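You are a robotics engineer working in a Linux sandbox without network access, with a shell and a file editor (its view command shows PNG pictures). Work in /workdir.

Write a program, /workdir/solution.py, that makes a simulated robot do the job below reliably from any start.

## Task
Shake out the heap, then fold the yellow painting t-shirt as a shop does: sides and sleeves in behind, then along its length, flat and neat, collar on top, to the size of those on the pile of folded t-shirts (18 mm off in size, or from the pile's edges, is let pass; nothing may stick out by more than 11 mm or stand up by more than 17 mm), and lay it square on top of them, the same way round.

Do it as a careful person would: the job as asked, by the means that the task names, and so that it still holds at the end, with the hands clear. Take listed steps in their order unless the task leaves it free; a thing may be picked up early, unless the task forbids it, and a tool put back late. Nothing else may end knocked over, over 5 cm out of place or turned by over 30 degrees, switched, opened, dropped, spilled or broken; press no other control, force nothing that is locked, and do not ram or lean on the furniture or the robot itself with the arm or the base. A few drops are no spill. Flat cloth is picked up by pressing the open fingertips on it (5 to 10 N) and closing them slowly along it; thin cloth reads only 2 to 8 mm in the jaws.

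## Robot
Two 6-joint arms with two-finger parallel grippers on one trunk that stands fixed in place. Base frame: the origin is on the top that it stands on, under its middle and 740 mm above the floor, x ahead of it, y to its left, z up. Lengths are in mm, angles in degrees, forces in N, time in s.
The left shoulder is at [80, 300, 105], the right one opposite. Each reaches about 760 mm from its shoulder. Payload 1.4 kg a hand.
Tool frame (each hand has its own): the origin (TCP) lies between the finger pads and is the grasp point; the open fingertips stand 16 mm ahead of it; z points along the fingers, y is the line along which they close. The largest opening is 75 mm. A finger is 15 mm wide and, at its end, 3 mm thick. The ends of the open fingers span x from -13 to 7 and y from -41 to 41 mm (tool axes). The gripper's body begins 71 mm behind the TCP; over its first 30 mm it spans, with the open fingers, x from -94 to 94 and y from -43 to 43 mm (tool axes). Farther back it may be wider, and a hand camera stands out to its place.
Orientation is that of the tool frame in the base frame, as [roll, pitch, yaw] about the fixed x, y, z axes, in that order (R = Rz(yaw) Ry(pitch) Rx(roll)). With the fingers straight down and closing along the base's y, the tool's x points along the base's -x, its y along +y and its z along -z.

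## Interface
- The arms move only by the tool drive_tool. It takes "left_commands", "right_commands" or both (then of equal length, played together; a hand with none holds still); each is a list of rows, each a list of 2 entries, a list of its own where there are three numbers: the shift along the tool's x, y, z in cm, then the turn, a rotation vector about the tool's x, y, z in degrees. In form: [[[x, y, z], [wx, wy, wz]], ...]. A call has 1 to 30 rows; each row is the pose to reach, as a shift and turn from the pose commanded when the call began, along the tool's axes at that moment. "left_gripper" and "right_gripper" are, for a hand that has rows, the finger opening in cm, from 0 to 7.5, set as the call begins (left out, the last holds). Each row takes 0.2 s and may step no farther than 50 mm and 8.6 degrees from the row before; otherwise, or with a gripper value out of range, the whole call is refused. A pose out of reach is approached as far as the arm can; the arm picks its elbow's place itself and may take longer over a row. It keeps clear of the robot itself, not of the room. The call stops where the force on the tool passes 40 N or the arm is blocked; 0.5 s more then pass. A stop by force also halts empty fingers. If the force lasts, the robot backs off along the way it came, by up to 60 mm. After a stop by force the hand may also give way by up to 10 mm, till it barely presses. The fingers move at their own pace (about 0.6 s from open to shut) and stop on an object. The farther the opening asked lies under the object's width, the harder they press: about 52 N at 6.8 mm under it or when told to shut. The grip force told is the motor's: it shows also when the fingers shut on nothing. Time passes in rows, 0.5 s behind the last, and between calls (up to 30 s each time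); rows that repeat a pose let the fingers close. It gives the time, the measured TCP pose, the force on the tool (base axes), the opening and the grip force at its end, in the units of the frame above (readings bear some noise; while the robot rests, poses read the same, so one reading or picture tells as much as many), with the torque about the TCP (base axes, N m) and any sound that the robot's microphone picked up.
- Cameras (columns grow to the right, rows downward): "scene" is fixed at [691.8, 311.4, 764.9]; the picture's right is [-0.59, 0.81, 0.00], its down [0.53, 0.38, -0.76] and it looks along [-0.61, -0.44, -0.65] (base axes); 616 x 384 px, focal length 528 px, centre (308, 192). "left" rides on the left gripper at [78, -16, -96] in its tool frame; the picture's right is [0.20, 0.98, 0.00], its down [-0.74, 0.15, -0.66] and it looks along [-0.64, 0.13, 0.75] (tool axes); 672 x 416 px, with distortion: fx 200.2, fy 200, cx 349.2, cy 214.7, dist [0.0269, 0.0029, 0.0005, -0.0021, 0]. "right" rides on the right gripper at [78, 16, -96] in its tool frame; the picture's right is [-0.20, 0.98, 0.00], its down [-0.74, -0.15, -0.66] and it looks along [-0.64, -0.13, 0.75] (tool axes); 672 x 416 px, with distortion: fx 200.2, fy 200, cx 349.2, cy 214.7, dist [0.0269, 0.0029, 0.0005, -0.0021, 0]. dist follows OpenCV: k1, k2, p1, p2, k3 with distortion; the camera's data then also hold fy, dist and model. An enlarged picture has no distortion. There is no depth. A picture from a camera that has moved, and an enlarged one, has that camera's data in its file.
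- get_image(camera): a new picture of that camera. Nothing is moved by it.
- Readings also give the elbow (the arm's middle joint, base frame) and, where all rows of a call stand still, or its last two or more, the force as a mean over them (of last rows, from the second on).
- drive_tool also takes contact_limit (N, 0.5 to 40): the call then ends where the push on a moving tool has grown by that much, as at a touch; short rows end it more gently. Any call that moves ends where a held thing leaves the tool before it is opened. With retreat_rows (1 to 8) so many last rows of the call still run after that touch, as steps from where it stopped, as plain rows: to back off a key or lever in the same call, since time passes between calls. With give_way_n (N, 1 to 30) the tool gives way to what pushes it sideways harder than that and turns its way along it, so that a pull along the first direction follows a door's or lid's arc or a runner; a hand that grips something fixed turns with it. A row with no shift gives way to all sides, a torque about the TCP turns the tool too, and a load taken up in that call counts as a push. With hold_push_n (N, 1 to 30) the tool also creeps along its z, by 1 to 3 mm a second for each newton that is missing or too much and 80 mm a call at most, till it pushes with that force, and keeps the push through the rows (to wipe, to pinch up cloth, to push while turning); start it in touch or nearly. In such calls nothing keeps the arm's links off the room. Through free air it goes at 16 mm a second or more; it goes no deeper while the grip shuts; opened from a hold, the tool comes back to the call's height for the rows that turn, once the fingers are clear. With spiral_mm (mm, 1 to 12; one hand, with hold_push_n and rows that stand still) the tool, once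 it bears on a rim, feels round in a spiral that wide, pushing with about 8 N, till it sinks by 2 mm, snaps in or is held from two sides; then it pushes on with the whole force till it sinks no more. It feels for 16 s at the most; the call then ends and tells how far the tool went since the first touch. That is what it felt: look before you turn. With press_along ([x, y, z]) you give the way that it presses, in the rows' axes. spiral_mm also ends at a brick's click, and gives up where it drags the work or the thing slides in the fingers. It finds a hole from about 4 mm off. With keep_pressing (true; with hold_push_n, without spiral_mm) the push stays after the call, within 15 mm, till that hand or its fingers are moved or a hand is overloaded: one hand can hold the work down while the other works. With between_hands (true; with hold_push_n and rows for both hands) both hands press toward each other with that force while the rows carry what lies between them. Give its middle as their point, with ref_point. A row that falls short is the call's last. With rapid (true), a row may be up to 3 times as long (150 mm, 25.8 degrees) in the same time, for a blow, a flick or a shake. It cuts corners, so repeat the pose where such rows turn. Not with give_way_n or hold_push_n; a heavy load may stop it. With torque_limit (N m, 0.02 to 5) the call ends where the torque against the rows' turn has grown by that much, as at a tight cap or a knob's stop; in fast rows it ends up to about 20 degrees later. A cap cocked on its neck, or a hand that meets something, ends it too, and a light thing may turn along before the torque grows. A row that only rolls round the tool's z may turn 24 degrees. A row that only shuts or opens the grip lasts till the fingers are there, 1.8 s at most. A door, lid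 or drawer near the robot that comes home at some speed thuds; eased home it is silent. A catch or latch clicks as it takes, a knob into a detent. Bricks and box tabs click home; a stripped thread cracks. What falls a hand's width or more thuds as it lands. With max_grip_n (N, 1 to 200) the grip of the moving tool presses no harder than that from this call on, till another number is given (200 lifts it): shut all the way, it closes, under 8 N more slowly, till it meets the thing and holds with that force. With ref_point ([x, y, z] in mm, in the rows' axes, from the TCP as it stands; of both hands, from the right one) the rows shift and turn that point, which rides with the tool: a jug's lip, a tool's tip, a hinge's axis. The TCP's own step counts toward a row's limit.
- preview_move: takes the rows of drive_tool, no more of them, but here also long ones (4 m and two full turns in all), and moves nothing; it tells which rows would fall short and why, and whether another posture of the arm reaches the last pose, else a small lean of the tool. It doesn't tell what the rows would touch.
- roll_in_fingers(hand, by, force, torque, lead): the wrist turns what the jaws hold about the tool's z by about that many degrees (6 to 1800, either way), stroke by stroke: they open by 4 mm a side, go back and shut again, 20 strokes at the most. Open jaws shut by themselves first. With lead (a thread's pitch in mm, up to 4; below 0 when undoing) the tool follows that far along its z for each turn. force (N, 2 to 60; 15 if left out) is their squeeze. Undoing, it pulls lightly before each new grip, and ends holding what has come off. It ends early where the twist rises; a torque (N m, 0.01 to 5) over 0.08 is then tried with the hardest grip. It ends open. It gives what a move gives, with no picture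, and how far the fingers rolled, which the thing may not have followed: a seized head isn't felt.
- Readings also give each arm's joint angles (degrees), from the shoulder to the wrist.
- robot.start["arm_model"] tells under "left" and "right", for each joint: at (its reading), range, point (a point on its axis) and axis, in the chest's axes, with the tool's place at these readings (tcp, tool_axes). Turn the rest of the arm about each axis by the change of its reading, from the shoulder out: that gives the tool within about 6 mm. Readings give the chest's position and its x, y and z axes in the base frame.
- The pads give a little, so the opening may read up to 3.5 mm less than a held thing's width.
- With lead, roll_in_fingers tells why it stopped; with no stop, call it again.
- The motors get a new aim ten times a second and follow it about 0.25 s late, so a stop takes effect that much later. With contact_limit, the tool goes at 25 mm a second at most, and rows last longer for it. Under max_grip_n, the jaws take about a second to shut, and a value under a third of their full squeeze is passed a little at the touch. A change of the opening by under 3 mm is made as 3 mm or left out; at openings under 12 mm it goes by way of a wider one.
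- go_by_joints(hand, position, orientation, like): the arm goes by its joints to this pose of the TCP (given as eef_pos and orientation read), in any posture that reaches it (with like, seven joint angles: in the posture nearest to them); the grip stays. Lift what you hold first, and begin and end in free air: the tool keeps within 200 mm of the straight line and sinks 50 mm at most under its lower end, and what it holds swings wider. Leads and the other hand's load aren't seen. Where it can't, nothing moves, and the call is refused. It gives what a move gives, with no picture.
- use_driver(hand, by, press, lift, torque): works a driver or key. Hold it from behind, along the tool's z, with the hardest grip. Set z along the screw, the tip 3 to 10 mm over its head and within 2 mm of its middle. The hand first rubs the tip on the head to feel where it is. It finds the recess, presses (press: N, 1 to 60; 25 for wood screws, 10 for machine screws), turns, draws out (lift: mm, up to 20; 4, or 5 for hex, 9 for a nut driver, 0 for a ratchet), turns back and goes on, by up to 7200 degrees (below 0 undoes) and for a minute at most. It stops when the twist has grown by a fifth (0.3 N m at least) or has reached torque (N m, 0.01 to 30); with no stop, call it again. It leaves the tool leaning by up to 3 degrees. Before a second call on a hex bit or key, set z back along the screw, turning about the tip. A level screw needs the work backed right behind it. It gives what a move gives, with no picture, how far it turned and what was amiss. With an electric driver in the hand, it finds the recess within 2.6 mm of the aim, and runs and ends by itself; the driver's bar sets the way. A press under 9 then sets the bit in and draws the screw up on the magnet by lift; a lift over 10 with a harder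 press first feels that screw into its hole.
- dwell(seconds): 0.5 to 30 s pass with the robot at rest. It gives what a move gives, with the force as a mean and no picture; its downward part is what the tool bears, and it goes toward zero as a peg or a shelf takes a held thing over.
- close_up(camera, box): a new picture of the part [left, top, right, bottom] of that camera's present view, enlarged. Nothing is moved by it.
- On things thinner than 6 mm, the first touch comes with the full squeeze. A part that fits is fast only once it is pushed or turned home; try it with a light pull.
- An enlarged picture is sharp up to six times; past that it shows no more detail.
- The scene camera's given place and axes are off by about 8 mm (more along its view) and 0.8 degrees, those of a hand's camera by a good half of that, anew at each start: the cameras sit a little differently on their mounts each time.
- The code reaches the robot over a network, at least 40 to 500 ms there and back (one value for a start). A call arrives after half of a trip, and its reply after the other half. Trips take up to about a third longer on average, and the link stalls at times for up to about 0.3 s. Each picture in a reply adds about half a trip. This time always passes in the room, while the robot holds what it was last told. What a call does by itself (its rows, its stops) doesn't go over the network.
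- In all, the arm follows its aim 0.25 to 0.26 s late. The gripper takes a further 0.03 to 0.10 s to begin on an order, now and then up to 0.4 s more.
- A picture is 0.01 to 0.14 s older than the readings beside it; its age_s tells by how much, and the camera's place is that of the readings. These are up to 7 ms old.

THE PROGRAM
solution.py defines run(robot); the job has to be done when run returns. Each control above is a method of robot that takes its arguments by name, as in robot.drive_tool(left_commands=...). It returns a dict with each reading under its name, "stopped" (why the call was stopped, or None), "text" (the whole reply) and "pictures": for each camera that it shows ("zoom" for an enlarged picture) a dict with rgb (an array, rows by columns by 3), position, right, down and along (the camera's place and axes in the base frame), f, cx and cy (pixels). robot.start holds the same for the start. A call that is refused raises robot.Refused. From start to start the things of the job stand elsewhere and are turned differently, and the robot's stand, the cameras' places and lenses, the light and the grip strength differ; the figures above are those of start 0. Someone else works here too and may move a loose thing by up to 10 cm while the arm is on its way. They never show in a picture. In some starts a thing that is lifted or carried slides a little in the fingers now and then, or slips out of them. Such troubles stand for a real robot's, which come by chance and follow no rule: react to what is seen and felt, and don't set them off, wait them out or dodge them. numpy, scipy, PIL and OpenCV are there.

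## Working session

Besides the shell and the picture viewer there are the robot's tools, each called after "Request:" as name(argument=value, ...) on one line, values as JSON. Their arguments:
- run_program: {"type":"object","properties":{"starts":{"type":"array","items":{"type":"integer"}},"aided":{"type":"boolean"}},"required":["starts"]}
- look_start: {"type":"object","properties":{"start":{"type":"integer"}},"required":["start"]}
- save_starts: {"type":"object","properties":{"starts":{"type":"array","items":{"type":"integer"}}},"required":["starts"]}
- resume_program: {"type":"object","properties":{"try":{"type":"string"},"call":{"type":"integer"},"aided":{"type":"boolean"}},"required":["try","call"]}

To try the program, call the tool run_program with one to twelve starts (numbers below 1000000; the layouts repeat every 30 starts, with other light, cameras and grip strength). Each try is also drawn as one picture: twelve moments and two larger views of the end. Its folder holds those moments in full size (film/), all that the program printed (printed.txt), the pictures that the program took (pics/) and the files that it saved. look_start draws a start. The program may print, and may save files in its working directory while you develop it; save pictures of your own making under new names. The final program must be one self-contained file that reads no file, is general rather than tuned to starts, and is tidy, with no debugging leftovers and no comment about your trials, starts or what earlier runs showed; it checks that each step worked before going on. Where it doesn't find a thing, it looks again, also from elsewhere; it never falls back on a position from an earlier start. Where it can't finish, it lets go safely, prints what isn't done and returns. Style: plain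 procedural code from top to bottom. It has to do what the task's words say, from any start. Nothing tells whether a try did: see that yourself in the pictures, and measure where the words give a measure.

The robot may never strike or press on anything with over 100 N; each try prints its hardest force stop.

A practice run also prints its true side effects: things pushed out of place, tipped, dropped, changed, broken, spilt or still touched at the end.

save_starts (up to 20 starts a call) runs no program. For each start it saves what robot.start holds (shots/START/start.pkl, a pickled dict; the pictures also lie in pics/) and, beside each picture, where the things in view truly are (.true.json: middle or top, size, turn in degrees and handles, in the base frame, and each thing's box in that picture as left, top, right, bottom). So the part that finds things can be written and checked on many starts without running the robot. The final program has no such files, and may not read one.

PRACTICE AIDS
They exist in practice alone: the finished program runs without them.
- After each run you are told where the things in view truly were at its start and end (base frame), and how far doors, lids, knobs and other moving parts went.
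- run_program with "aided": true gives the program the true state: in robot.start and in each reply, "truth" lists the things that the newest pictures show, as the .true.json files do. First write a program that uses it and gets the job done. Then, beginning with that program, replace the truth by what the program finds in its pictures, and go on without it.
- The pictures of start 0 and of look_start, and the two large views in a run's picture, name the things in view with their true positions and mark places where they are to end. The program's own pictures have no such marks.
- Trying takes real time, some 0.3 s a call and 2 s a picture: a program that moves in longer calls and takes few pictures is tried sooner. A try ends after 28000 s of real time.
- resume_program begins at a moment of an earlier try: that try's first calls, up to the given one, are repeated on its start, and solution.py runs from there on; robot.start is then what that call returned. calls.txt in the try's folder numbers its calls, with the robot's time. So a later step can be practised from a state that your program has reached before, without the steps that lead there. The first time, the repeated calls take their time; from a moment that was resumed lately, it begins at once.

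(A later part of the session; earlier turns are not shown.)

```bash
cd /workdir; cat tools/lib1.py tools/lib2.py
```

```text
import numpy as np
import cv2
from scipy.ndimage import gaussian_filter1d, maximum_filter1d
from scipy.spatial.transform import Rotation as Rot

HANDS = ("left", "right")
JOINTS = [0, 1, 3, 4, 5, 6]
TIP = 16
PILE_TOP = 41
TIME_LIMIT = 3000
TIME_LIMIT = 580  #dev
S = {}


def time_used():
    return S["last"]["clock"] / TIME_LIMIT


def unit(v):
    return np.asarray(v, float) / max(np.linalg.norm(v), 1e-9)


def heading(v):
    return np.degrees(np.arctan2(v[1], v[0]))


def way(angle):
    return np.array([np.cos(np.radians(angle)), np.sin(np.radians(angle))])


def turn(axis, angle):
    k = np.array([[0, -axis[2], axis[1]], [axis[2], 0, -axis[0]], [-axis[1], axis[0], 0]])
    return np.eye(3) + np.sin(angle) * k + (1 - np.cos(angle)) * k @ k


def rotvec(R):
    return Rot.from_matrix(R).as_rotvec()


def fk(h, q):
    m = S["arm"][h]
    R, t, axes, points = np.eye(3), np.zeros(3), [], []
    for k in range(6):
        axes.append(R @ m["axis"][k])
        points.append(R @ m["point"][k] + t)
        Q = turn(m["axis"][k], np.radians(q[k] - m["at"][k]))
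        t = t + R @ (m["point"][k] - Q @ m["point"][k])
        R = R @ Q
    return R @ m["tcp"] + t, R @ m["tool"], np.array(axes), np.array(points)


def link_angles(m, p, R):
    """Closed-form angles of the six links for tool poses (any leading shape), and how far the arm is stretched."""
    wrist = p + R @ m["wrist"] - m["point"][0] * [1, 1, 0]
    az = np.arctan2(wrist[..., 1], wrist[..., 0])
    out = np.stack([np.cos(az), np.sin(az), 0 * az], -1)
    side = np.cross([0, 0, 1], out)
    hinge = np.cross(R[..., 2], side)
    hinge = hinge / np.maximum(np.linalg.norm(hinge, axis=-1, keepdims=True), 1e-9)
    link = np.cross(side, hinge)
    fore, upper, short = m["lengths"]
    r = np.sum((wrist - short * link) * out, -1) - m["shoulder"]
    z = (wrist - short * link)[..., 2] - m["point"][1][2]
    d = np.hypot(r, z)
    a2 = np.arctan2(r, z) - np.arccos(np.clip((upper ** 2 + d * d - fore ** 2) / (2 * upper * d), -1, 1))
    a3 = np.arccos(np.clip((d * d - upper ** 2 - fore ** 2) / (2 * upper * fore), -1, 1))
    a4 = np.pi / 2 - np.arctan2(link[..., 2], np.sum(link * out, -1)) - a2 - a3
    a5 = np.arcsin(np.sum(R[..., 2] * side, -1))
    a6 = np.arctan2(np.sum(hinge * R[..., 1], -1), -np.sum(hinge * R[..., 0], -1))
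    return np.degrees(np.stack([az, a2, a3, a4, a5, a6], -1)), d / (upper + fore)


def ik(h, p, R):
    """Joint angles for tool poses, and their least margin to the joints' limits in degrees."""
    m = S["arm"][h]
    angles, stretch = link_angles(m, p, R)
    q = m["at"] + m["sign"] * ((angles - m["angles"] + 180) % 360 - 180)
    margin = np.minimum(q - m["range"][:, 0], m["range"][:, 1] - q).min(-1)
    return q, np.minimum(margin, (0.999 - stretch) * 400)


def base_az(h, p):
    return heading(p[:2] - S["arm"][h]["point"][0][:2])


def base_distance(h, p):
    return np.linalg.norm(p[:2] - S["arm"][h]["point"][0][:2])


def ori(yaw, tilt=0, roll=0):
    """Fingers down, leaning by tilt toward yaw; with no roll the jaws close across that direction."""
    return Rot.from_euler("ZYZ", [yaw, 180 - tilt, roll], degrees=True).as_matrix()


def within_reach(h, p, R, margin=5):
    """The orientation nearest to R, leaned outward from the shoulder, that the arm can take at p."""
    az = np.radians(base_az(h, p))
    leans = Rot.from_rotvec(np.radians(np.arange(0, 131))[:, None] * [np.sin(az), -np.cos(az), 0]).as_matrix() @ R
    margins = ik(h, p, leans)[1]
    return leans[np.argmax(margins >= min(margin, margins.max()))]


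def pose(h):
    r = S["last"]
    return np.array(r[h + "_eef_pos"], float), Rot.from_euler("xyz", r[h + "_orientation"], degrees=True).as_matrix()


def joints(h):
    return np.array(S["last"][h + "_joint angles"], float)[JOINTS]


def drive(paths, grip=None, **options):
    """Plays the lists of poses, hand -> poses; tells whether they ran to their end."""
    tag = options.pop("tag", "")  #dev
    n = max(len(v) for v in paths.values())
    paths = {h: list(v) + [v[-1]] * (n - len(v)) for h, v in paths.items()}
    for first in range(0, n, 30):
        args = {}
        for h, poses in paths.items():
            p0, R0 = S["cmd"][h]
            args[h + "_commands"] = [[(R0.T @ (p - p0) / 10).tolist(), np.degrees(rotvec(R0.T @ R)).tolist()] for p, R in poses[first:first + 30]]
            if grip is not None:
                args[h + "_gripper"] = grip / 10
        S["last"] = S["robot"].drive_tool(**args, **options)
        for h, poses in paths.items():
            S["cmd"][h] = poses[first:first + 30][-1]
        show(tag)  #dev
        cut_short = S["last"]["stopped"] or "out of reach" in S["last"]["text"]
        if cut_short:
            settle(paths)
            return False
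    return True


def settle(hands):
    for h in hands:
        S["cmd"][h] = pose(h)


def follow(curves, step=40, swing=7.5, hold=0, samples=40, **options):
    """Moves the hands together along curves s -> pose, in the fewest rows that keep to step and swing."""
    grid = np.linspace(0, 1, samples + 1)
    dense = {h: [c(s) for s in grid] for h, c in curves.items()}
    cost = np.full(samples, 1e-6)
    for poses in dense.values():
        p, R = np.array([a[0] for a in poses]), Rot.from_matrix([a[1] for a in poses])
        cost = np.maximum.reduce([cost, np.linalg.norm(np.diff(p, axis=0), axis=1) / step, np.degrees((R[:-1].inv() * R[1:]).magnitude()) / swing])
    total = np.r_[0, np.cumsum(cost)]
    n = int(np.ceil(total[-1]))
    at = np.interp(np.minimum(np.arange(1, n + 1 + hold), n) * total[-1] / n, total, np.arange(samples + 1))
    first = np.minimum(at.astype(int), samples - 1)
    return drive({h: [between(d[i], d[i + 1], a - i) for i, a in zip(first, at)] for h, d in dense.items()}, **options)


def between(a, b, s):
    return a[0] + s * (b[0] - a[0]), a[1] @ Rot.from_rotvec(s * rotvec(a[1].T @ b[1])).as_matrix()


def aim(h, p, R):
    """The pose to command so that the fingertips are truly at p, turned as near to R as the arm allows."""
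    p = np.asarray(p, float)
    error = tool_error(h, ik(h, p - TIP * R[:, 2], within_reach(h, p - TIP * R[:, 2], R))[0])
    p = p - TIP * (error @ within_reach(h, p - TIP * R[:, 2], error.T @ R))[:, 2]
    return p, within_reach(h, p, error.T @ R)


def fingertips(h):
    p, R = pose(h)
    return p + TIP * (tool_error(h, joints(h)) @ R)[:, 2]


def hull_spheres(h, q):
    p, R, _, points = fk(h, q)
    hand = np.array([[0, 0, 0, 22], [0, 0, -45, 35], [50, 0, -90, 46], [0, 0, -95, 46], [-50, 0, -90, 46], [-44, 0, -150, 48], [85, 0, -100, 35]], float)
    links = [np.r_[a + s * (b - a), 48] for a, b in ((points[1], points[2]), (points[2], points[3])) for s in (0.25, 0.5, 0.75, 1)]
    return np.vstack([np.c_[p + hand[:, :3] @ R.T, hand[:, 3]], links, np.r_[p + R @ S["arm"][h]["wrist"], 50], np.r_[points[4], 43]])


def clearance(q):
    a, b = (hull_spheres(h, q[h]) for h in HANDS)
    return (np.linalg.norm(a[:, None, :3] - b[:, :3], axis=2) - a[:, None, 3] - b[:, 3]).min()


def move(*stations, **options):
    """Straight pieces through stations, each a dict hand -> (place of the fingertips, orientation)."""
    def curve(h):
        poses = [S["cmd"][h]] + [aim(h, *station[h]) for station in stations]

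        def at(s):
            i = min(int(s * len(stations)), len(stations) - 1)
            p, R = between(poses[i], poses[i + 1], s * len(stations) - i)
            return p, within_reach(h, p, R, 3) if s > 0 else R
        return at
    return follow({h: curve(h) for h in stations[0]}, samples=8 * len(stations), **options)


def step_through(*stations, **options):
    """Like move, but with a row of its own for each station, so that close stations are taken slowly."""
    paths = {h: [S["cmd"][h]] for h in stations[0]}
    for station in stations:
        goals = {h: aim(h, *goal) for h, goal in station.items()}
        n = int(1 + max(max(np.linalg.norm(p - paths[h][-1][0]) / 48, np.linalg.norm(rotvec(R.T @ paths[h][-1][1])) / 0.145)
                        for h, (p, R) in goals.items()))
        for h, goal in goals.items():
            paths[h] += [between(paths[h][-1], goal, (k + 1) / n) for k in range(n)]
    return drive({h: path[1:] for h, path in paths.items()}, **options)


def joint_line(h, q1):
    start, q0 = S["cmd"][h], joints(h)
    p0, R0 = fk(h, q0)[:2]
    dp, w = start[0] - p0, rotvec(R0.T @ start[1])

    def curve(s):
        p, R = fk(h, q0 + s * (np.asarray(q1) - q0))[:2]
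        return p + (1 - s) * dp, R @ Rot.from_rotvec((1 - s) * w).as_matrix()
    return curve


def resync(hands):
    """In free air a hand rests near its command; a wide gap means that the command was lost track of."""
    settle([h for h in hands if np.linalg.norm(S["cmd"][h][0] - pose(h)[0]) > 7 or np.linalg.norm(rotvec(S["cmd"][h][1].T @ pose(h)[1])) > 0.035])


def make_up_for_drift(hands):
    """The soft joints leave a hand some millimetres beside its command; the commands that follow allow for that."""
    for h in hands:
        S["cmd"][h] = (S["cmd"][h][0] + [0.7, 0.7, 0] * (pose(h)[0] - S["cmd"][h][0]), S["cmd"][h][1])


def swing_to(goals, step=70, swing=16, **options):
    resync(goals)
    curves = {h: joint_line(h, ik(h, *aim(h, *g))[0] if len(g) == 2 else g) for h, g in goals.items()}
    return follow(curves, step=step, swing=swing, rapid=True, **options)


def still(hands, n=1, **options):
    return drive({h: [S["cmd"][h]] * n for h in hands}, **options)


def begin(robot):
    S.update(robot=robot, last=robot.start, arm={}, held={}, misses=0, polished=0, disagreement=([], []))
    dev_begin(robot)  #dev
    chest = np.array([0, 0, round(robot.start["chest position"][2])])
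    for h in HANDS:
        m = robot.start["arm_model"][h]
        axis = np.array(m["axis"], float)[JOINTS]
        S["arm"][h] = dict(at=np.array(m["at"], float)[JOINTS], range=np.array(m["range"], float)[JOINTS],
                           axis=axis / np.linalg.norm(axis, axis=1)[:, None], point=np.array(m["point"], float)[JOINTS] + chest,
                           tcp=np.array(m["tcp"], float) + chest, tool=Rot.from_matrix(np.array(m["tool_axes"]).T).as_matrix())
        m = S["arm"][h]
        point, axis = m["point"], m["axis"]
        wrist = point[5] + axis[5] * ((point[4] - point[5]) @ axis[5])
        m["wrist"] = m["tool"].T @ (wrist - m["tcp"])
        m["shoulder"] = np.linalg.norm((point[1] - point[0])[:2])
        m["lengths"] = np.linalg.norm([point[3] - point[2], point[2] - point[1], wrist - point[3]], axis=1)
        m["angles"] = link_angles(m, m["tcp"], m["tool"])[0]
        m["sign"] = np.sign([axis[0][2], 1, 1, 1, axis[4] @ np.cross(m["tool"][:, 2], axis[1]), axis[5] @ m["tool"][:, 2]])
    S["cmd"] = {h: pose(h) for h in HANDS}
    S["offsets"] = {h: np.zeros(6) for h in HANDS}


# ---------------------------------------------------------------- cameras

FINGERS = {"left": [(283, 172), (295, 172), (298, 300), (300, 325), (385, 325), (394, 190), (414, 190), (520, 340), (520, 416), (135, 416), (135, 300)],
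           "right": [(280, 196), (298, 196), (312, 315), (395, 315), (392, 176), (408, 176), (528, 290), (528, 416), (174, 416), (174, 345)]}
OVERVIEW = {"left": np.array([-1., -8, 66, 81, 47, 99]), "right": np.array([0., -5, 67, 83, 51, 95])}
CLOSE = {"left": np.array([6., -7, 82, 82, 60, 98]), "right": np.array([-12., -12, 88, 82, 54, 89])}
LEFTWARD = dict(OVERVIEW, left=np.array([-76., -11, 87, 82, 65, 104]))
SPREAD = np.radians([1.0, 3, 3, 3.5, 0.4, 0.4])
X0, Y0, CELL, SHAPE = 680, 660, 2.0, (370, 570)


def pixel_rays(pic, uv):
    K = np.array([[pic["f"], 0, pic["cx"]], [0, pic.get("fy", pic["f"]), pic["cy"]], [0, 0, 1]])
    xy = cv2.undistortPoints(np.asarray(uv, float).reshape(-1, 1, 2) + 0.5, K, np.asarray(pic.get("dist", np.zeros(5)), float)).reshape(-1, 2)
    d = np.c_[xy, np.ones(len(xy))] @ pic["axes"].T
    return d / np.linalg.norm(d, axis=1)[:, None]


def project(pic, points):
    d = (points - pic["position"]) @ pic["axes"]
    z = np.maximum(d[..., 2], 1e-3)
    x, y = np.clip(d[..., 0] / z, -9, 9), np.clip(d[..., 1] / z, -9, 9)
    k = pic.get("dist", np.zeros(5))
    r2 = x * x + y * y
    g = 1 + k[0] * r2 + k[1] * r2 * r2
    u = pic["cx"] - 0.5 + pic["f"] * (x * g + 2 * k[2] * x * y + k[3] * (r2 + 2 * x * x))
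    v = pic["cy"] - 0.5 + pic.get("fy", pic["f"]) * (y * g + k[2] * (r2 + 2 * y * y) + 2 * k[3] * x * y)
    return u.astype(np.float32), v.astype(np.float32)


def finger_mask(h):
    return cv2.dilate(cv2.fillPoly(np.zeros((416, 672), np.uint8), [np.array(FINGERS[h])], 1), disc(4)) > 0


def edge_planes(pic):
    grey = cv2.cvtColor(pic["rgb"], cv2.COLOR_RGB2GRAY)
    found = cv2.createLineSegmentDetector(cv2.LSD_REFINE_STD, 0.8, 0.8, 1.2).detect((255 * (grey / 255) ** 0.6).astype(np.uint8))[0]
    ends = np.zeros((0, 4)) if found is None else found.reshape(-1, 4)
    rgb = pic["rgb"].astype(float)
    skip = cv2.dilate((pic["blocked"] | is_yellow(rgb) | is_red(rgb)).astype(np.uint8), np.ones((9, 9), np.uint8))
    u, v = np.clip((ends[:, :2] + ends[:, 2:]) / 2, 0, [grey.shape[1] - 1, grey.shape[0] - 1]).astype(int).T
    ends = ends[(np.linalg.norm(ends[:, :2] - ends[:, 2:], axis=1) > 18) & (skip[v, u] == 0)]
    if not len(ends):
        return np.zeros((0, 3)), np.zeros(0)
    normals = np.cross(pixel_rays(pic, ends[:, :2]), pixel_rays(pic, ends[:, 2:]))
    size = np.linalg.norm(normals, axis=1)
    return normals / size[:, None], size


def error_axes(h, q):
    p, R, axes, points = fk(h, q)
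    sag = axes[1] * np.radians(0.003) * (np.linalg.norm((p - points[0])[:2]) - 400)
    return np.c_[axes[0], axes[1], axes[4], R[:, 2], R[:, 0], R[:, 1]], sag


def square_up(views, x, spread, rounds=12):
    for k in range(rounds):
        H, g, score = np.diag(spread ** -2.0), -x / spread ** 2, 0
        for normals, size, basis, fixed in views:
            m = normals @ Rot.from_rotvec(basis @ x + fixed).as_matrix().T
            nearest = np.abs(m).argmin(1)
            r = m[np.arange(len(m)), nearest]
            sigma = (0.002 + 0.0012 / size) * (1 + 3 * 0.6 ** k)
            w = 1 / sigma ** 2 / (1 + (r / sigma / 2) ** 2) ** 2
            J = np.cross(m, np.eye(3)[nearest]) @ basis
            H, g = H + J.T @ (J * w[:, None]), g - J.T @ (w * r)
            score += np.sum(np.minimum(size, 0.5) * np.exp(-(r / 0.012) ** 2))
        x = x + np.linalg.solve(H, g)
    return x, score - 0.03 * np.sum((x / spread) ** 2)


def calibrate(h):
    views = S["edges"][h]
    grid = np.radians(np.arange(-9, 9.1, 1.0))
    tries = np.zeros((len(grid) ** 3, 6))
    tries[:, 1:4] = np.stack(np.meshgrid(grid, grid, grid), -1).reshape(-1, 3)
    score = 0
    for normals, size, basis, fixed in views:
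        R = Rot.from_rotvec(tries @ basis.T + fixed).as_matrix()
        r = np.abs(R @ normals.T).min(1)
        score = score + np.exp(-(r / 0.018) ** 2) @ np.minimum(size, 0.5)
    S["offsets"][h] = max((square_up(views, tries[i], SPREAD) for i in np.argsort(-score)[:8]), key=lambda t: t[1])[0]


def tool_error(h, q):
    basis, sag = error_axes(h, q)
    return Rot.from_rotvec(basis[:, :4] @ S["offsets"][h][:4] + sag).as_matrix()


def prepare(cam, pic):
    pic = dict(pic, cam=cam, position=np.array(pic["position"], float))
    pic["axes"] = Rot.from_matrix(np.array([pic["right"], pic["down"], pic["along"]]).T).as_matrix()
    pic["blocked"] = finger_mask(cam) if cam in HANDS and "dist" in pic else np.zeros(pic["rgb"].shape[:2], bool)
    return pic


def note_edges(h, pic=None):
    pic = prepare(h, pic or S["robot"].get_image(camera=h)["pictures"][h])
    S["edges"][h].append(edge_planes(pic) + error_axes(h, joints(h)))
    return pic


def correct(h, pic, refine=True):
    basis, sag = error_axes(h, joints(h))
    w = basis @ S["offsets"][h] + sag
    if refine:
        w = w + square_up([edge_planes(pic) + (np.eye(3), w)], np.zeros(3), np.radians([0.3] * 3), 6)[0]
    R, tcp = Rot.from_rotvec(w).as_matrix(), pose(h)[0]
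    return dict(pic, axes=R @ pic["axes"], position=tcp + R @ (pic["position"] - tcp))


def photo(h):
    r = S["robot"].get_image(camera=h)
    if r.get("truth"): S["last"]["truth"] = r["truth"]  #dev
    return correct(h, prepare(h, r["pictures"][h]))


def is_yellow(rgb):
    r, g, b = np.moveaxis(rgb + 3.0, -1, 0)
    return (b < 0.52 * g) & (g > 0.6 * r) & (g < 0.98 * r) & (g > 25)


def is_red(rgb):
    r, g, b = np.moveaxis(rgb + 3.0, -1, 0)
    return (g < 0.58 * r) & (b < 0.58 * r) & (b > 0.55 * g) & (r > 60)


def cells(z=0):
    x, y = np.meshgrid(X0 - CELL * np.arange(SHAPE[0]), Y0 - CELL * np.arange(SHAPE[1]), indexing="ij")
    return np.stack([x, y, np.full(SHAPE, float(z))], -1)


def to_cell(p):
    p = np.asarray(p, float)
    return np.stack([(Y0 - p[..., 1]) / CELL, (X0 - p[..., 0]) / CELL], -1)


def from_cell(c):
    c = np.asarray(c, float)
    return np.stack([X0 - CELL * c[..., 1], Y0 - CELL * c[..., 0]], -1)


def plan_view(pic, z=3):
    u, v = project(pic, cells(z))
    free = (~pic["blocked"]).astype(np.uint8)
    free[:4], free[-2:], free[:, :2], free[:, -2:] = 0, 0, 0, 0
    return cv2.remap(pic["rgb"], u, v, cv2.INTER_LINEAR), cv2.remap(free, u, v, cv2.INTER_NEAREST) > 0


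def merge(pics, z=3):
    """Plan picture and the shirt's outline: what every camera that sees a spot takes for the shirt."""
    yes, no, colour, weight = np.zeros(SHAPE, bool), np.zeros(SHAPE, bool), 0, 0
    for pic in pics:
        rgb, free = plan_view(pic, z)
        own = fill(is_yellow(rgb.astype(float)) & free)
        yes, no = yes | own, no | (free & ~own)
        colour, weight = colour + rgb * free[..., None].astype(float), weight + free[..., None]
    mask = cv2.morphologyEx((yes & ~no).astype(np.uint8), cv2.MORPH_CLOSE, disc(4))
    return (colour / np.maximum(weight, 1)).astype(np.uint8), fill(mask)


def disc(r):
    return cv2.getStructuringElement(cv2.MORPH_ELLIPSE, (2 * r + 1, 2 * r + 1))


def fill(mask):
    """The largest blob, with its holes filled."""
    outlines = cv2.findContours(mask.astype(np.uint8), cv2.RETR_EXTERNAL, cv2.CHAIN_APPROX_NONE)[0]
    return cv2.drawContours(np.zeros(mask.shape, np.uint8), sorted(outlines, key=cv2.contourArea)[-1:], -1, 1, -1) > 0


def outline(mask):
    return from_cell(max(cv2.findContours(mask.astype(np.uint8), cv2.RETR_EXTERNAL, cv2.CHAIN_APPROX_NONE)[0], key=len)[:, 0])


def compare_cameras(pics, z):
    """Notes by how much the two hand cameras disagree, along x and along y, about the edges of a spread-out shirt."""
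    views = [plan_view(pic, z) for pic in pics]
    left, right = (fill(is_yellow(rgb.astype(float)) & free) for rgb, free in views)
    if area(left & right) < 85000:
        return
    in_both = cv2.erode(np.uint8(views[0][1] & views[1][1]), disc(10)) > 0
    gap = CELL * (cv2.distanceTransform(np.uint8(~right), cv2.DIST_L2, 5) - cv2.distanceTransform(np.uint8(right), cv2.DIST_L2, 5))
    edge = even(outline(left), 3)
    at = tuple(np.int32(np.round(to_cell(edge))).T[::-1])
    facing = np.array([way(heading(step) - 90) for step in np.roll(edge, -3, 0) - np.roll(edge, 3, 0)])
    for k in (0, 1):
        low, high = (gap[at][in_both[at] & (edge[:, 0] < 545) & (s * facing[:, k] > 0.93)] for s in (-1, 1))
        if min(len(low), len(high)) > 20:
            S["disagreement"][k].append((np.median(low) - np.median(high)) / 2)


def look(poses=OVERVIEW, z=3):
    """Takes both hands up and clear, and gives the plan picture at height z with the shirt's outline."""
    for attempt in range(4):
        arrived = swing_to(poses, grip=75, hold=1, tag="look")
        if arrived and all(np.abs(joints(h) - poses[h]).max() < 4 for h in HANDS):
            break
        if not arrived:
            for h in HANDS:
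                p, R = fk(h, [0, 10, 65, 70, 90, 0])[:2]
                angles = Rot.from_matrix(R).as_euler("xyz", degrees=True)
                S["last"] = S["robot"].go_by_joints(hand=h, position=p.tolist(), orientation=angles.tolist())
                show("home")  #dev
            settle(HANDS)
    pics = [photo(h) for h in HANDS]
    if poses is OVERVIEW:
        compare_cameras(pics, max(z, 7))
    shift = np.array([np.median(values[-5:] or [0]) / 2 for values in S["disagreement"]] + [0])
    pics = [dict(pic, position=pic["position"] + s * shift) for pic, s in zip(pics, (1, -1))]
    log("REG", 2 * shift[:2].round(1), [np.round(v[-3:]).tolist() for v in S["disagreement"]])  #dev
    dev_look(pics, z)  #dev
    return merge(pics, z)


def set_up_cameras():
    S["edges"] = {h: [] for h in HANDS}
    for h in HANDS:
        note_edges(h, S["robot"].start["pictures"][h])
    pic, (p, R) = prepare("left", S["robot"].start["pictures"]["left"]), pose("left")
    S["mount"] = dict(pic, position=R.T @ (pic["position"] - p), axes=R.T @ pic["axes"])
    for q in [{h: np.array([0., 0, 65, 70, 90, roll]) for h in HANDS} for roll in (-80, 0)] + [OVERVIEW]:
        swing_to(q, hold=1, tag="calib")
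        for h in HANDS:
            note_edges(h)
    for h in HANDS:
        calibrate(h)
        log("offsets", h, np.degrees(S["offsets"][h]).round(1))  #dev
```

```bash
cd /workdir; cat tools/lib3.py tools/lib4.py
```

```text
# ---------------------------------------------------------------- handling the cloth

def camera_clear(h, p, yaw):
    """The turn nearest to yaw at which the hand's camera stays off the arm's own shoulder."""
    az, r = base_az(h, p), base_distance(h, p)
    least = np.degrees(np.arccos(np.clip((r * r + 78 ** 2 - 106 ** 2) / (2 * 78 * r), -1, 1)))
    return az + np.copysign(np.clip(abs(yaw - az), least, 104), yaw - az)


def hand_yaw(h, p, jaw, later=0):
    """Of the two turns of the hand that close the jaws along jaw, the one that leaves the wrist most room."""
    az = base_az(h, p) - later / 2
    return az + (jaw - 90 - az + 90) % 180 - 90


def upright(h, p, yaw):
    return ori(camera_clear(h, p, yaw))


def jaws_along(h, p, jaw):
    return upright(h, p, hand_yaw(h, p, jaw))


def leaning(yaw, lean):
    """The hand turned by yaw, its fingers pointing down and, by as many degrees as lean is long, along lean."""
    return Rot.from_rotvec([lean[1], -lean[0], 0], degrees=True).as_matrix() @ ori(yaw)


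def apart(places, yaws):
    """Both hands upright at their places, or leaning apart as far as the arms need to keep clear of each other."""
    line = unit((places["left"] - places["right"])[:2])
    for lean in np.arange(0, 33, 4)[:, None] * line:
        station = {h: (places[h], leaning(camera_clear(h, places[h][:2] + 1.9 * s * lean, yaws[h]), -s * lean)) for h, s in zip(HANDS, (1, -1))}
        if clearance({h: ik(h, *aim(h, *station[h]))[0] for h in HANDS}) > 68:
            break
    return station


def easy_lean(h, p, yaw, lean):
    """As much of the lean as the arm can give at p without strain."""
    for share in (1, 0.8, 0.6, 0.4, 0.2):
        R = leaning(yaw, share * lean)
        q, margin = ik(h, p - TIP * R[:, 2], within_reach(h, p - TIP * R[:, 2], R))
        if margin > 4 and q[1] > -55 and abs(q[0]) < 95 and q[2] < 160:
            return R
    return ori(yaw)


def holds(h):
    return 0.9 < S["last"][h + "_opening"] < 30


def beside_pile(p):
    """How far a place lies outside the pile's outline."""
    return np.max(np.abs(in_frame(p, S["pile"])) - S["pile"][2])


def support(p):
    """The height of what lies under that place: the pile or the table."""
    return PILE_TOP * (beside_pile(p) < 15)


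def press_on(targets, z, width):
    """Comes down from above and presses the open fingertips on the cloth; targets are hand -> (place, orientation)."""
    def at(height):
        return {h: (np.r_[p, support(p) + z + height], R) for h, (p, R) in targets.items()}
    if not swing_to(at(75), grip=width, hold=1, tag="over"):
        return False
    make_up_for_drift(targets)
    step_through(at(32), at(12), at(5), at(-1), tag="press")
    return True


def pinch(targets, z=0, width=36):
    """Pinches the cloth and tells which hands hold it."""
    if not press_on(targets, z, width):
        return []
    still(targets, 1, grip=0, max_grip_n=45, tag="shut")
    return [h for h in targets if holds(h)]


def true_turn(h):
    return tool_error(h, joints(h)) @ S["cmd"][h][1]


def lift_off(hands):
    move({h: (fingertips(h) + [0, 0, 70], true_turn(h)) for h in hands}, step=45, tag="off")


def let_go(hands, width=36):
    still(hands, 1, grip=width, tag="open")
    lift_off(hands)


def stand_aside(h):
    q = np.array([-25., 0, 65, 70, 90, 0])
    if np.abs(joints(h) - q).max() > 5:
        swing_to({h: q}, grip=75, tag="aside")


def other(h):
    return HANDS[h == "left"]


def slide(h, p, shift):
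    """Presses one hand on the cloth and slides it along."""
    R = jaws_along(h, p + shift, 0)
    if press_on({h: (p, R)}, 3, 24):
        z = support(p) + 2
        move({h: (np.r_[p + shift, z], R)}, step=20, hold=1, tag="slide")
        step_through({h: (np.r_[p + shift, z + 15], R)}, {h: (np.r_[p + shift, z + 78], R)}, tag="off")


def shake(hands, stroke):
    def curve(h, p0, R0):
        def at(s):
            p = p0 + np.array(stroke) * np.sin(2 * np.pi * s) ** 2
            return p, within_reach(h, p, R0, 3)
        return at
    follow({h: curve(h, *S["cmd"][h]) for h in hands}, step=np.linalg.norm(stroke) / 1.95, swing=22, rapid=True, tag="shake")


def lag():
    """How far the taut cloth keeps the hands from going apart as told."""
    return sum(s * (S["cmd"][h][0] - pose(h)[0])[1] for h, s in zip(HANDS, (1, -1)))


def swivel_of(grips):
    return (90 - heading(grips["left"][0] - grips["right"][0]) + 180) % 360 - 180


def spread_out(grips, hem_chance, by="corners"):
    """Lifts the shirt by two places, draws it taut, shakes it and drags it out on the table; tells how it was laid.

    Held by the hem it is laid "in", toward the robot, else "out", away from it. Held by its top it is laid
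    gently, so that the hem doesn't roll under."""
    swivel, turns, near = swivel_of(grips), hand_turns(grips), nearer_hand(grips)
    if abs(swivel) > 60:
        swing_to({near: (np.r_[grips[near][0], 75], turns[near])}, grip=36, tag="first")
    got = pinch({h: (grips[h][0], turns[h]) for h in HANDS})
    half, y, lay = np.linalg.norm(grips["left"][0] - grips["right"][0]) / 2 - 10, -25, "out"
    first_yaws = {h: heading([turns[h][1, 1], -turns[h][0, 1]]) for h in HANDS}
    yaws = {h: np.clip(first_yaws[h] + swivel, *limits) for h, limits in zip(HANDS, ((-90, 45), (-45, 90)))}

    def nearest(z):
        return max(115, 301 - 1.2 * half, 60 + np.sqrt(max((140 + z / 6) ** 2 - (300 - abs(y) - half) ** 2, 0)))

    def pair(x, z):
        return apart({h: np.array([max(x, nearest(z)), y + s * half, z]) for h, s in zip(HANDS, (1, -1))}, yaws)

    def swivelling(share):
        middle = (1 - share) * (grips["left"][0] + grips["right"][0]) / 2 + share * np.array([340, y])
        return apart({h: np.r_[middle + s * half * way(90 - (1 - share) * swivel), 60 + 140 * share] for h, s in zip(HANDS, (1, -1))},
                     {h: first_yaws[h] + share * (yaws[h] - first_yaws[h]) for h in HANDS})

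    def both():
        return all(holds(h) for h in HANDS)
    if got:
        move({h: (np.r_[grips[h][0], 60 + support(grips[h][0])], true_turn(h)) for h in HANDS}, step=45, tag="lift")
    if not both() and S["misses"] < 2:
        S["misses"] += 1
        if got:
            move({h: (np.r_[grips[h][0], 14 + support(grips[h][0])], true_turn(h)) for h in HANDS}, step=45, tag="back")
        let_go(HANDS)
        return "missed"
    S["misses"] = min(S["misses"], 1) * 0.7
    if both():
        move(swivelling(0.3), swivelling(0.65), pair(340, 200), pair(380, 380), step=48, swing=8.2, tag="up")
    while both() and lag() < 12 and half < 250:
        half = min(half + (20 if hem_chance > 0.3 and half < 180 else 28), 265)
        move(pair(380, 380), hold=1, tag="stretch")
    if both():
        half -= max(lag() - 8, 0) / 2
        lay = "in" if half < 200 and hem_chance > (0.15 if 145 < half < 182 else 0.5) else "out"
        if lay == "in":
            y = np.clip(S["pile_edge"] - 270, -70, -15)
        else:
            y = max(min(0, min(S["pile_edge"] - 45, 105 if by == "side" else 999) - half), half - 360)
        log("half", round(half), lay, round(y))  #dev
        move(pair(380, 505 if lay == "in" or half < 140 else 440), step=48, swing=8.2, tag="high")
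        shake(HANDS, (-110, 0, -20))
    if lay == "in":
        x = nearest(8)
        path = [(570, 490), (570, 330), (440, 150), (x + 130, 85), (x + 35, 50)]
        ending = [(x + 52, 10), (x + 52, 8), (x + 25, 8), (x, 8)]
    else:
        drop = np.interp(half, [120, 160], [500, 375])
        x = max(nearest(drop), 220)
        gently = [(x, max(drop, 430))] + [(x + s * (500 - x), t * drop) for s, t in ((0, 1), (0.45, 0.72), (0.8, 0.36))]
        path = (gently if by == "top" else [(220, 420), (220, 330), (350, 150)]) + [(485, 22)]
        ending = [(502, 8)]
    if both():
        move(*[pair(*station) for station in path], step=48, swing=8.2, tag="lay")
    if both():
        half -= max(lag() - 6, 0) / 2
        step_through(*[pair(*station) for station in ending], tag="down")
    got = [h for h in HANDS if holds(h)]
    if len(got) == 1:
        hang_out(got[0])
        return "one"
    S["held"] = {h: fingertips(h)[:2] for h in got}
    let_go(HANDS)
    return lay if got else "dropped"


def hang_out(h):
    """Lifts the shirt by one place, shakes it and drags it out across the table."""
    side = 1 if h == "left" else -1
    stand_aside(other(h))

    def at(y, z, yaw):
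        return {h: (np.array([320, y, z]), ori(-side * yaw))}
    move(at(-60, 300, 50), at(-60 - 130 * side, 510, 50), step=48, swing=8.2, tag="up")
    shake([h], (0, 110 * side, -20))
    end = min(-60 + 220 * side, S["pile_edge"] - 70)
    move(at(-60 - 150 * side, 400, 50), at(-60 + 10 * side, 150, 40), at(end, 10, 20), step=48, swing=8.2, tag="lay")
    S["held"] = {h: np.array([320, end])}
    let_go([h])


def grip_at(mask, p, inset, across=True):
    """Where and how to pinch the shirt at the part of its outline nearest to p: (place, direction of the jaws)."""
    points, edge = mask_points(mask), outline(mask)
    p = edge[np.argmin(np.linalg.norm(edge - p, axis=1))]
    near = points[np.linalg.norm(points - p, axis=1) < 50]
    d = unit(near.mean(0) - p)
    narrow = len(near) * CELL ** 2 < 1500
    return p + (inset + 5 * narrow) * d, heading(d) + 90 * (narrow or not across)


def can_pinch(h, p, R):
    """The joint angles for a pinch at p, or None where the hand can't pinch there."""
    tcp, R = aim(h, np.r_[p, 0], R)
    q, margin = ik(h, tcp, R)
    return q if margin >= 3 and R[2, 2] < -0.81 and 100 < p[0] < 535 and base_distance(h, p) > 128 and abs(beside_pile(p)) > 28 else None


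def nearer_hand(grips):
    return min(HANDS, key=lambda h: base_distance(h, grips[h][0]))


def hand_turns(grips):
    """How to turn the hands so that both reach their grips and keep clear of each other; None where they can't.

    They lean apart where they need the room. Where the grips lie one behind the other, the nearer hand goes first."""
    swivel, near = swivel_of(grips), nearer_hand(grips)
    far, line = other(near), unit(grips["left"][0] - grips["right"][0])

    def tilted(h, jaw, lean):
        yaw = hand_yaw(h, grips[h][0], jaw, swivel)
        tilt = lean @ way(yaw)
        return ori(camera_clear(h, grips[h][0] - 1.7 * tilt * way(yaw), yaw), tilt)
    choices = [{h: tilted(h, grips[h][1], -s * lean * line) for h, s in zip(HANDS, (1, -1))} for lean in (0, 7, 15)]
    if abs(swivel) > 40:
        away = unit(way(base_az(near, grips[near][0])) + unit(grips[far][0] - grips[near][0]))
        choices.append({near: tilted(near, heading(away) + 90, 30 * away), far: choices[0][far]})
    shares = [(0.6, 0), (1, 0), (1, 0.5), (1, 0.75), (1, 0.9), (1, 1)] if abs(swivel) > 60 else [(s, s) for s in (0.5, 0.75, 0.9, 1)]
    for turns in choices:
        q = {h: can_pinch(h, grips[h][0], turns[h]) for h in HANDS}
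        if abs(swivel) < 115 and all(v is not None for v in q.values()) and all(
                clearance({h: OVERVIEW[h] + s * (q[h] - OVERVIEW[h]) for h, s in zip((near, far), pair)}) > 62 for pair in shares[::-1]):
            return turns
    return None


def two_grips(mask, left, right, shift=0):
    """Grips near two places of the outline that the hands can take together once the shirt has been shifted."""
    for inset in (20 + 7 * S["misses"], 37):
        for across in ((True, True), (True, False), (False, True), (False, False)):
            grips = {}
            for h, corner, a in zip(HANDS, (left, right), across):
                p, jaw = grip_at(mask, corner, inset, a)
                grips[h] = (p + shift, jaw if base_distance(h, p + shift) < 510 else base_az(h, p + shift) + 90)
            if hand_turns(grips):
                return grips
    return None


def seen_from_edge(mask, left, right):
    """The frame of the line between two corners, its second axis pointing into the shirt, and the outline in that frame."""
    middle, across = (left + right) / 2, unit(left - right)
    inward = way(heading(across) + 90)
    inward *= np.sign((mask_points(mask).mean(0) - middle) @ inward)
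    return (middle, across, inward), in_frame(even(outline(mask), 2), (middle, np.array([across, inward])))


def like_hem(mask, a, b):
    """Tells whether the outline between two corners is straight, square at its ends and as wide as the hem."""
    u, v = seen_from_edge(mask, a, b)[1]
    edge = np.array([v[np.abs(u - at) < 4].min(initial=999) for at in np.linspace(-140, 140, 9)])
    sides = np.array([[side_at(u, v, s, at, 4) for s in (1, -1)] for at in (30, 50, 70)])
    return max(np.ptp(edge), abs(edge.mean()), np.ptp(sides, axis=0).max()) < 16.5 and np.all(np.abs(sides.sum(1) - 335) < 31)


def hem_grips(mask, left, right):
    """Shallow grips across a straight edge between two corners, so that no flap is left to roll under."""
    (middle, across, inward), (u, v) = seen_from_edge(mask, left, right)
    sides = [(s * u > 110) & (s * u < 215) & (v > 15) & (v < 45) for s in (1, -1)]
    if not all(side.any() for side in sides):
        return None
    at = np.linspace(np.median(u[sides[0]]) - 20, np.median(u[sides[1]]) + 20, 9)
    edge = np.array([v[np.abs(u - a) < 4].min(initial=999) for a in at])
    if np.ptp(edge) > 28 or abs(edge.mean()) > 30 or not 255 < np.ptp(at) < 335:
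        return None
    bite = 9 + 7 * S["misses"]
    grips = {h: (middle + at[k] * across + (edge[k] + bite) * inward, heading(inward)) for h, k in zip(HANDS, (0, -1))}
    return grips if hand_turns(grips) and all(base_distance(h, p) < 540 for h, (p, jaw) in grips.items()) else None


# ---------------------------------------------------------------- reading the shirt's outline

def even(edge, step=4.0):
    """The outline in even steps, anticlockwise as seen from above."""
    if np.sum(edge[:, 0] * np.roll(edge[:, 1], -1) - edge[:, 1] * np.roll(edge[:, 0], -1)) < 0:
        edge = edge[::-1]
    edge = gaussian_filter1d(edge, 1.5, axis=0, mode="wrap")
    loop = np.vstack([edge, edge[:1]])
    s = np.r_[0, np.cumsum(np.linalg.norm(np.diff(loop, axis=0), axis=1))]
    at = np.arange(0, s[-1] - step / 2, step)
    return np.c_[np.interp(at, s, loop[:, 0]), np.interp(at, s, loop[:, 1])]


def corner_indices(edge, span=9, least=32):
    before, after = edge - np.roll(edge, span, 0), np.roll(edge, -span, 0) - edge
    bend = (heading(after.T) - heading(before.T) + 180) % 360 - 180
    return np.flatnonzero((bend > least) & (bend >= maximum_filter1d(bend, 13, mode="wrap")))


def mask_points(mask):
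    return from_cell(np.argwhere(mask)[:, ::-1])


def area(mask):
    return mask.sum() * CELL ** 2


def in_frame(points, frame):
    """Places as (across, along) from a frame's origin; a frame begins with its origin and its two axes."""
    return np.moveaxis((points[..., :2] - frame[0]) @ frame[1].T, -1, 0)


def axes_along(angle):
    return np.array([way(angle + 90), way(angle)])


def paint_area(rgb, mask):
    """How much of the blue and green paint on the shirt's front is in view, in square millimetres."""
    inner = cv2.erode(mask.astype(np.uint8), disc(8)) > 0
    r, g, b = np.moveaxis(rgb + 3.0, -1, 0)
    return np.sum(inner & (g / r > np.median((g / r)[mask]) + 0.16)) * CELL ** 2


def shirt_frame(mask, a, b):
    """The middle of the hem, the axes across and along the body, and the body's half width."""
    edge, origin = even(outline(mask)), (a + b) / 2
    axes = np.array([way(heading(a - b)), way(heading(b - a) + 90)])
    for _ in range(3):
        u, v = axes @ (edge - origin).T
        sides = [(s * u > 60) & (v > 45) & (v < 230) for s in (1, -1)]
        if min(side.sum() for side in sides) < 15:
            return None
        lines = np.array([np.polyfit(v[side], u[side], 1) for side in sides])
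        slope, offset = lines.mean(0)
        origin = origin + offset * axes[0] + np.median(v[(np.abs(u - offset) < 80) & (v < 120)]) * axes[1]
        axes = axes_along(heading(axes[1] + slope * axes[0]))
    return origin, axes, np.polyval(lines[0] - lines[1], 140) / 2


def fit_box(mask):
    """The middle of a roughly square-cornered outline, its axes across and along, and its half sizes."""
    edge = even(outline(mask), 2)
    centre, _, angle = cv2.minAreaRect(edge.astype(np.float32))
    centre, angle = np.array(centre), (angle + 45) % 90 - 45
    for _ in range(3):
        axes = axes_along(angle)
        u, v = in_frame(edge, (centre, axes))
        between_ends = np.abs(v) < 0.35 * np.ptp(v)
        (slope, left), (other_slope, right) = (np.polyfit(v[k], u[k], 1) for k in (between_ends & (s * u > 0.25 * np.ptp(u)) for s in (1, -1)))
        near, far = np.percentile(v[np.abs(u) < 0.35 * np.ptp(u)], [10, 85])
        centre = centre + np.array([left + right, near + far]) / 2 @ axes
        angle += np.degrees(slope + other_slope) / 2
    return centre, axes_along(angle), np.array([left - right, far - near]) / 2 + CELL / 2


def side_at(u, v, side, at, reach=6):
    """How far out the outline lies on one side (1 left, -1 right) about that place along the shirt."""
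    return (side * u[np.abs(v - at) < reach]).max(initial=0)
```

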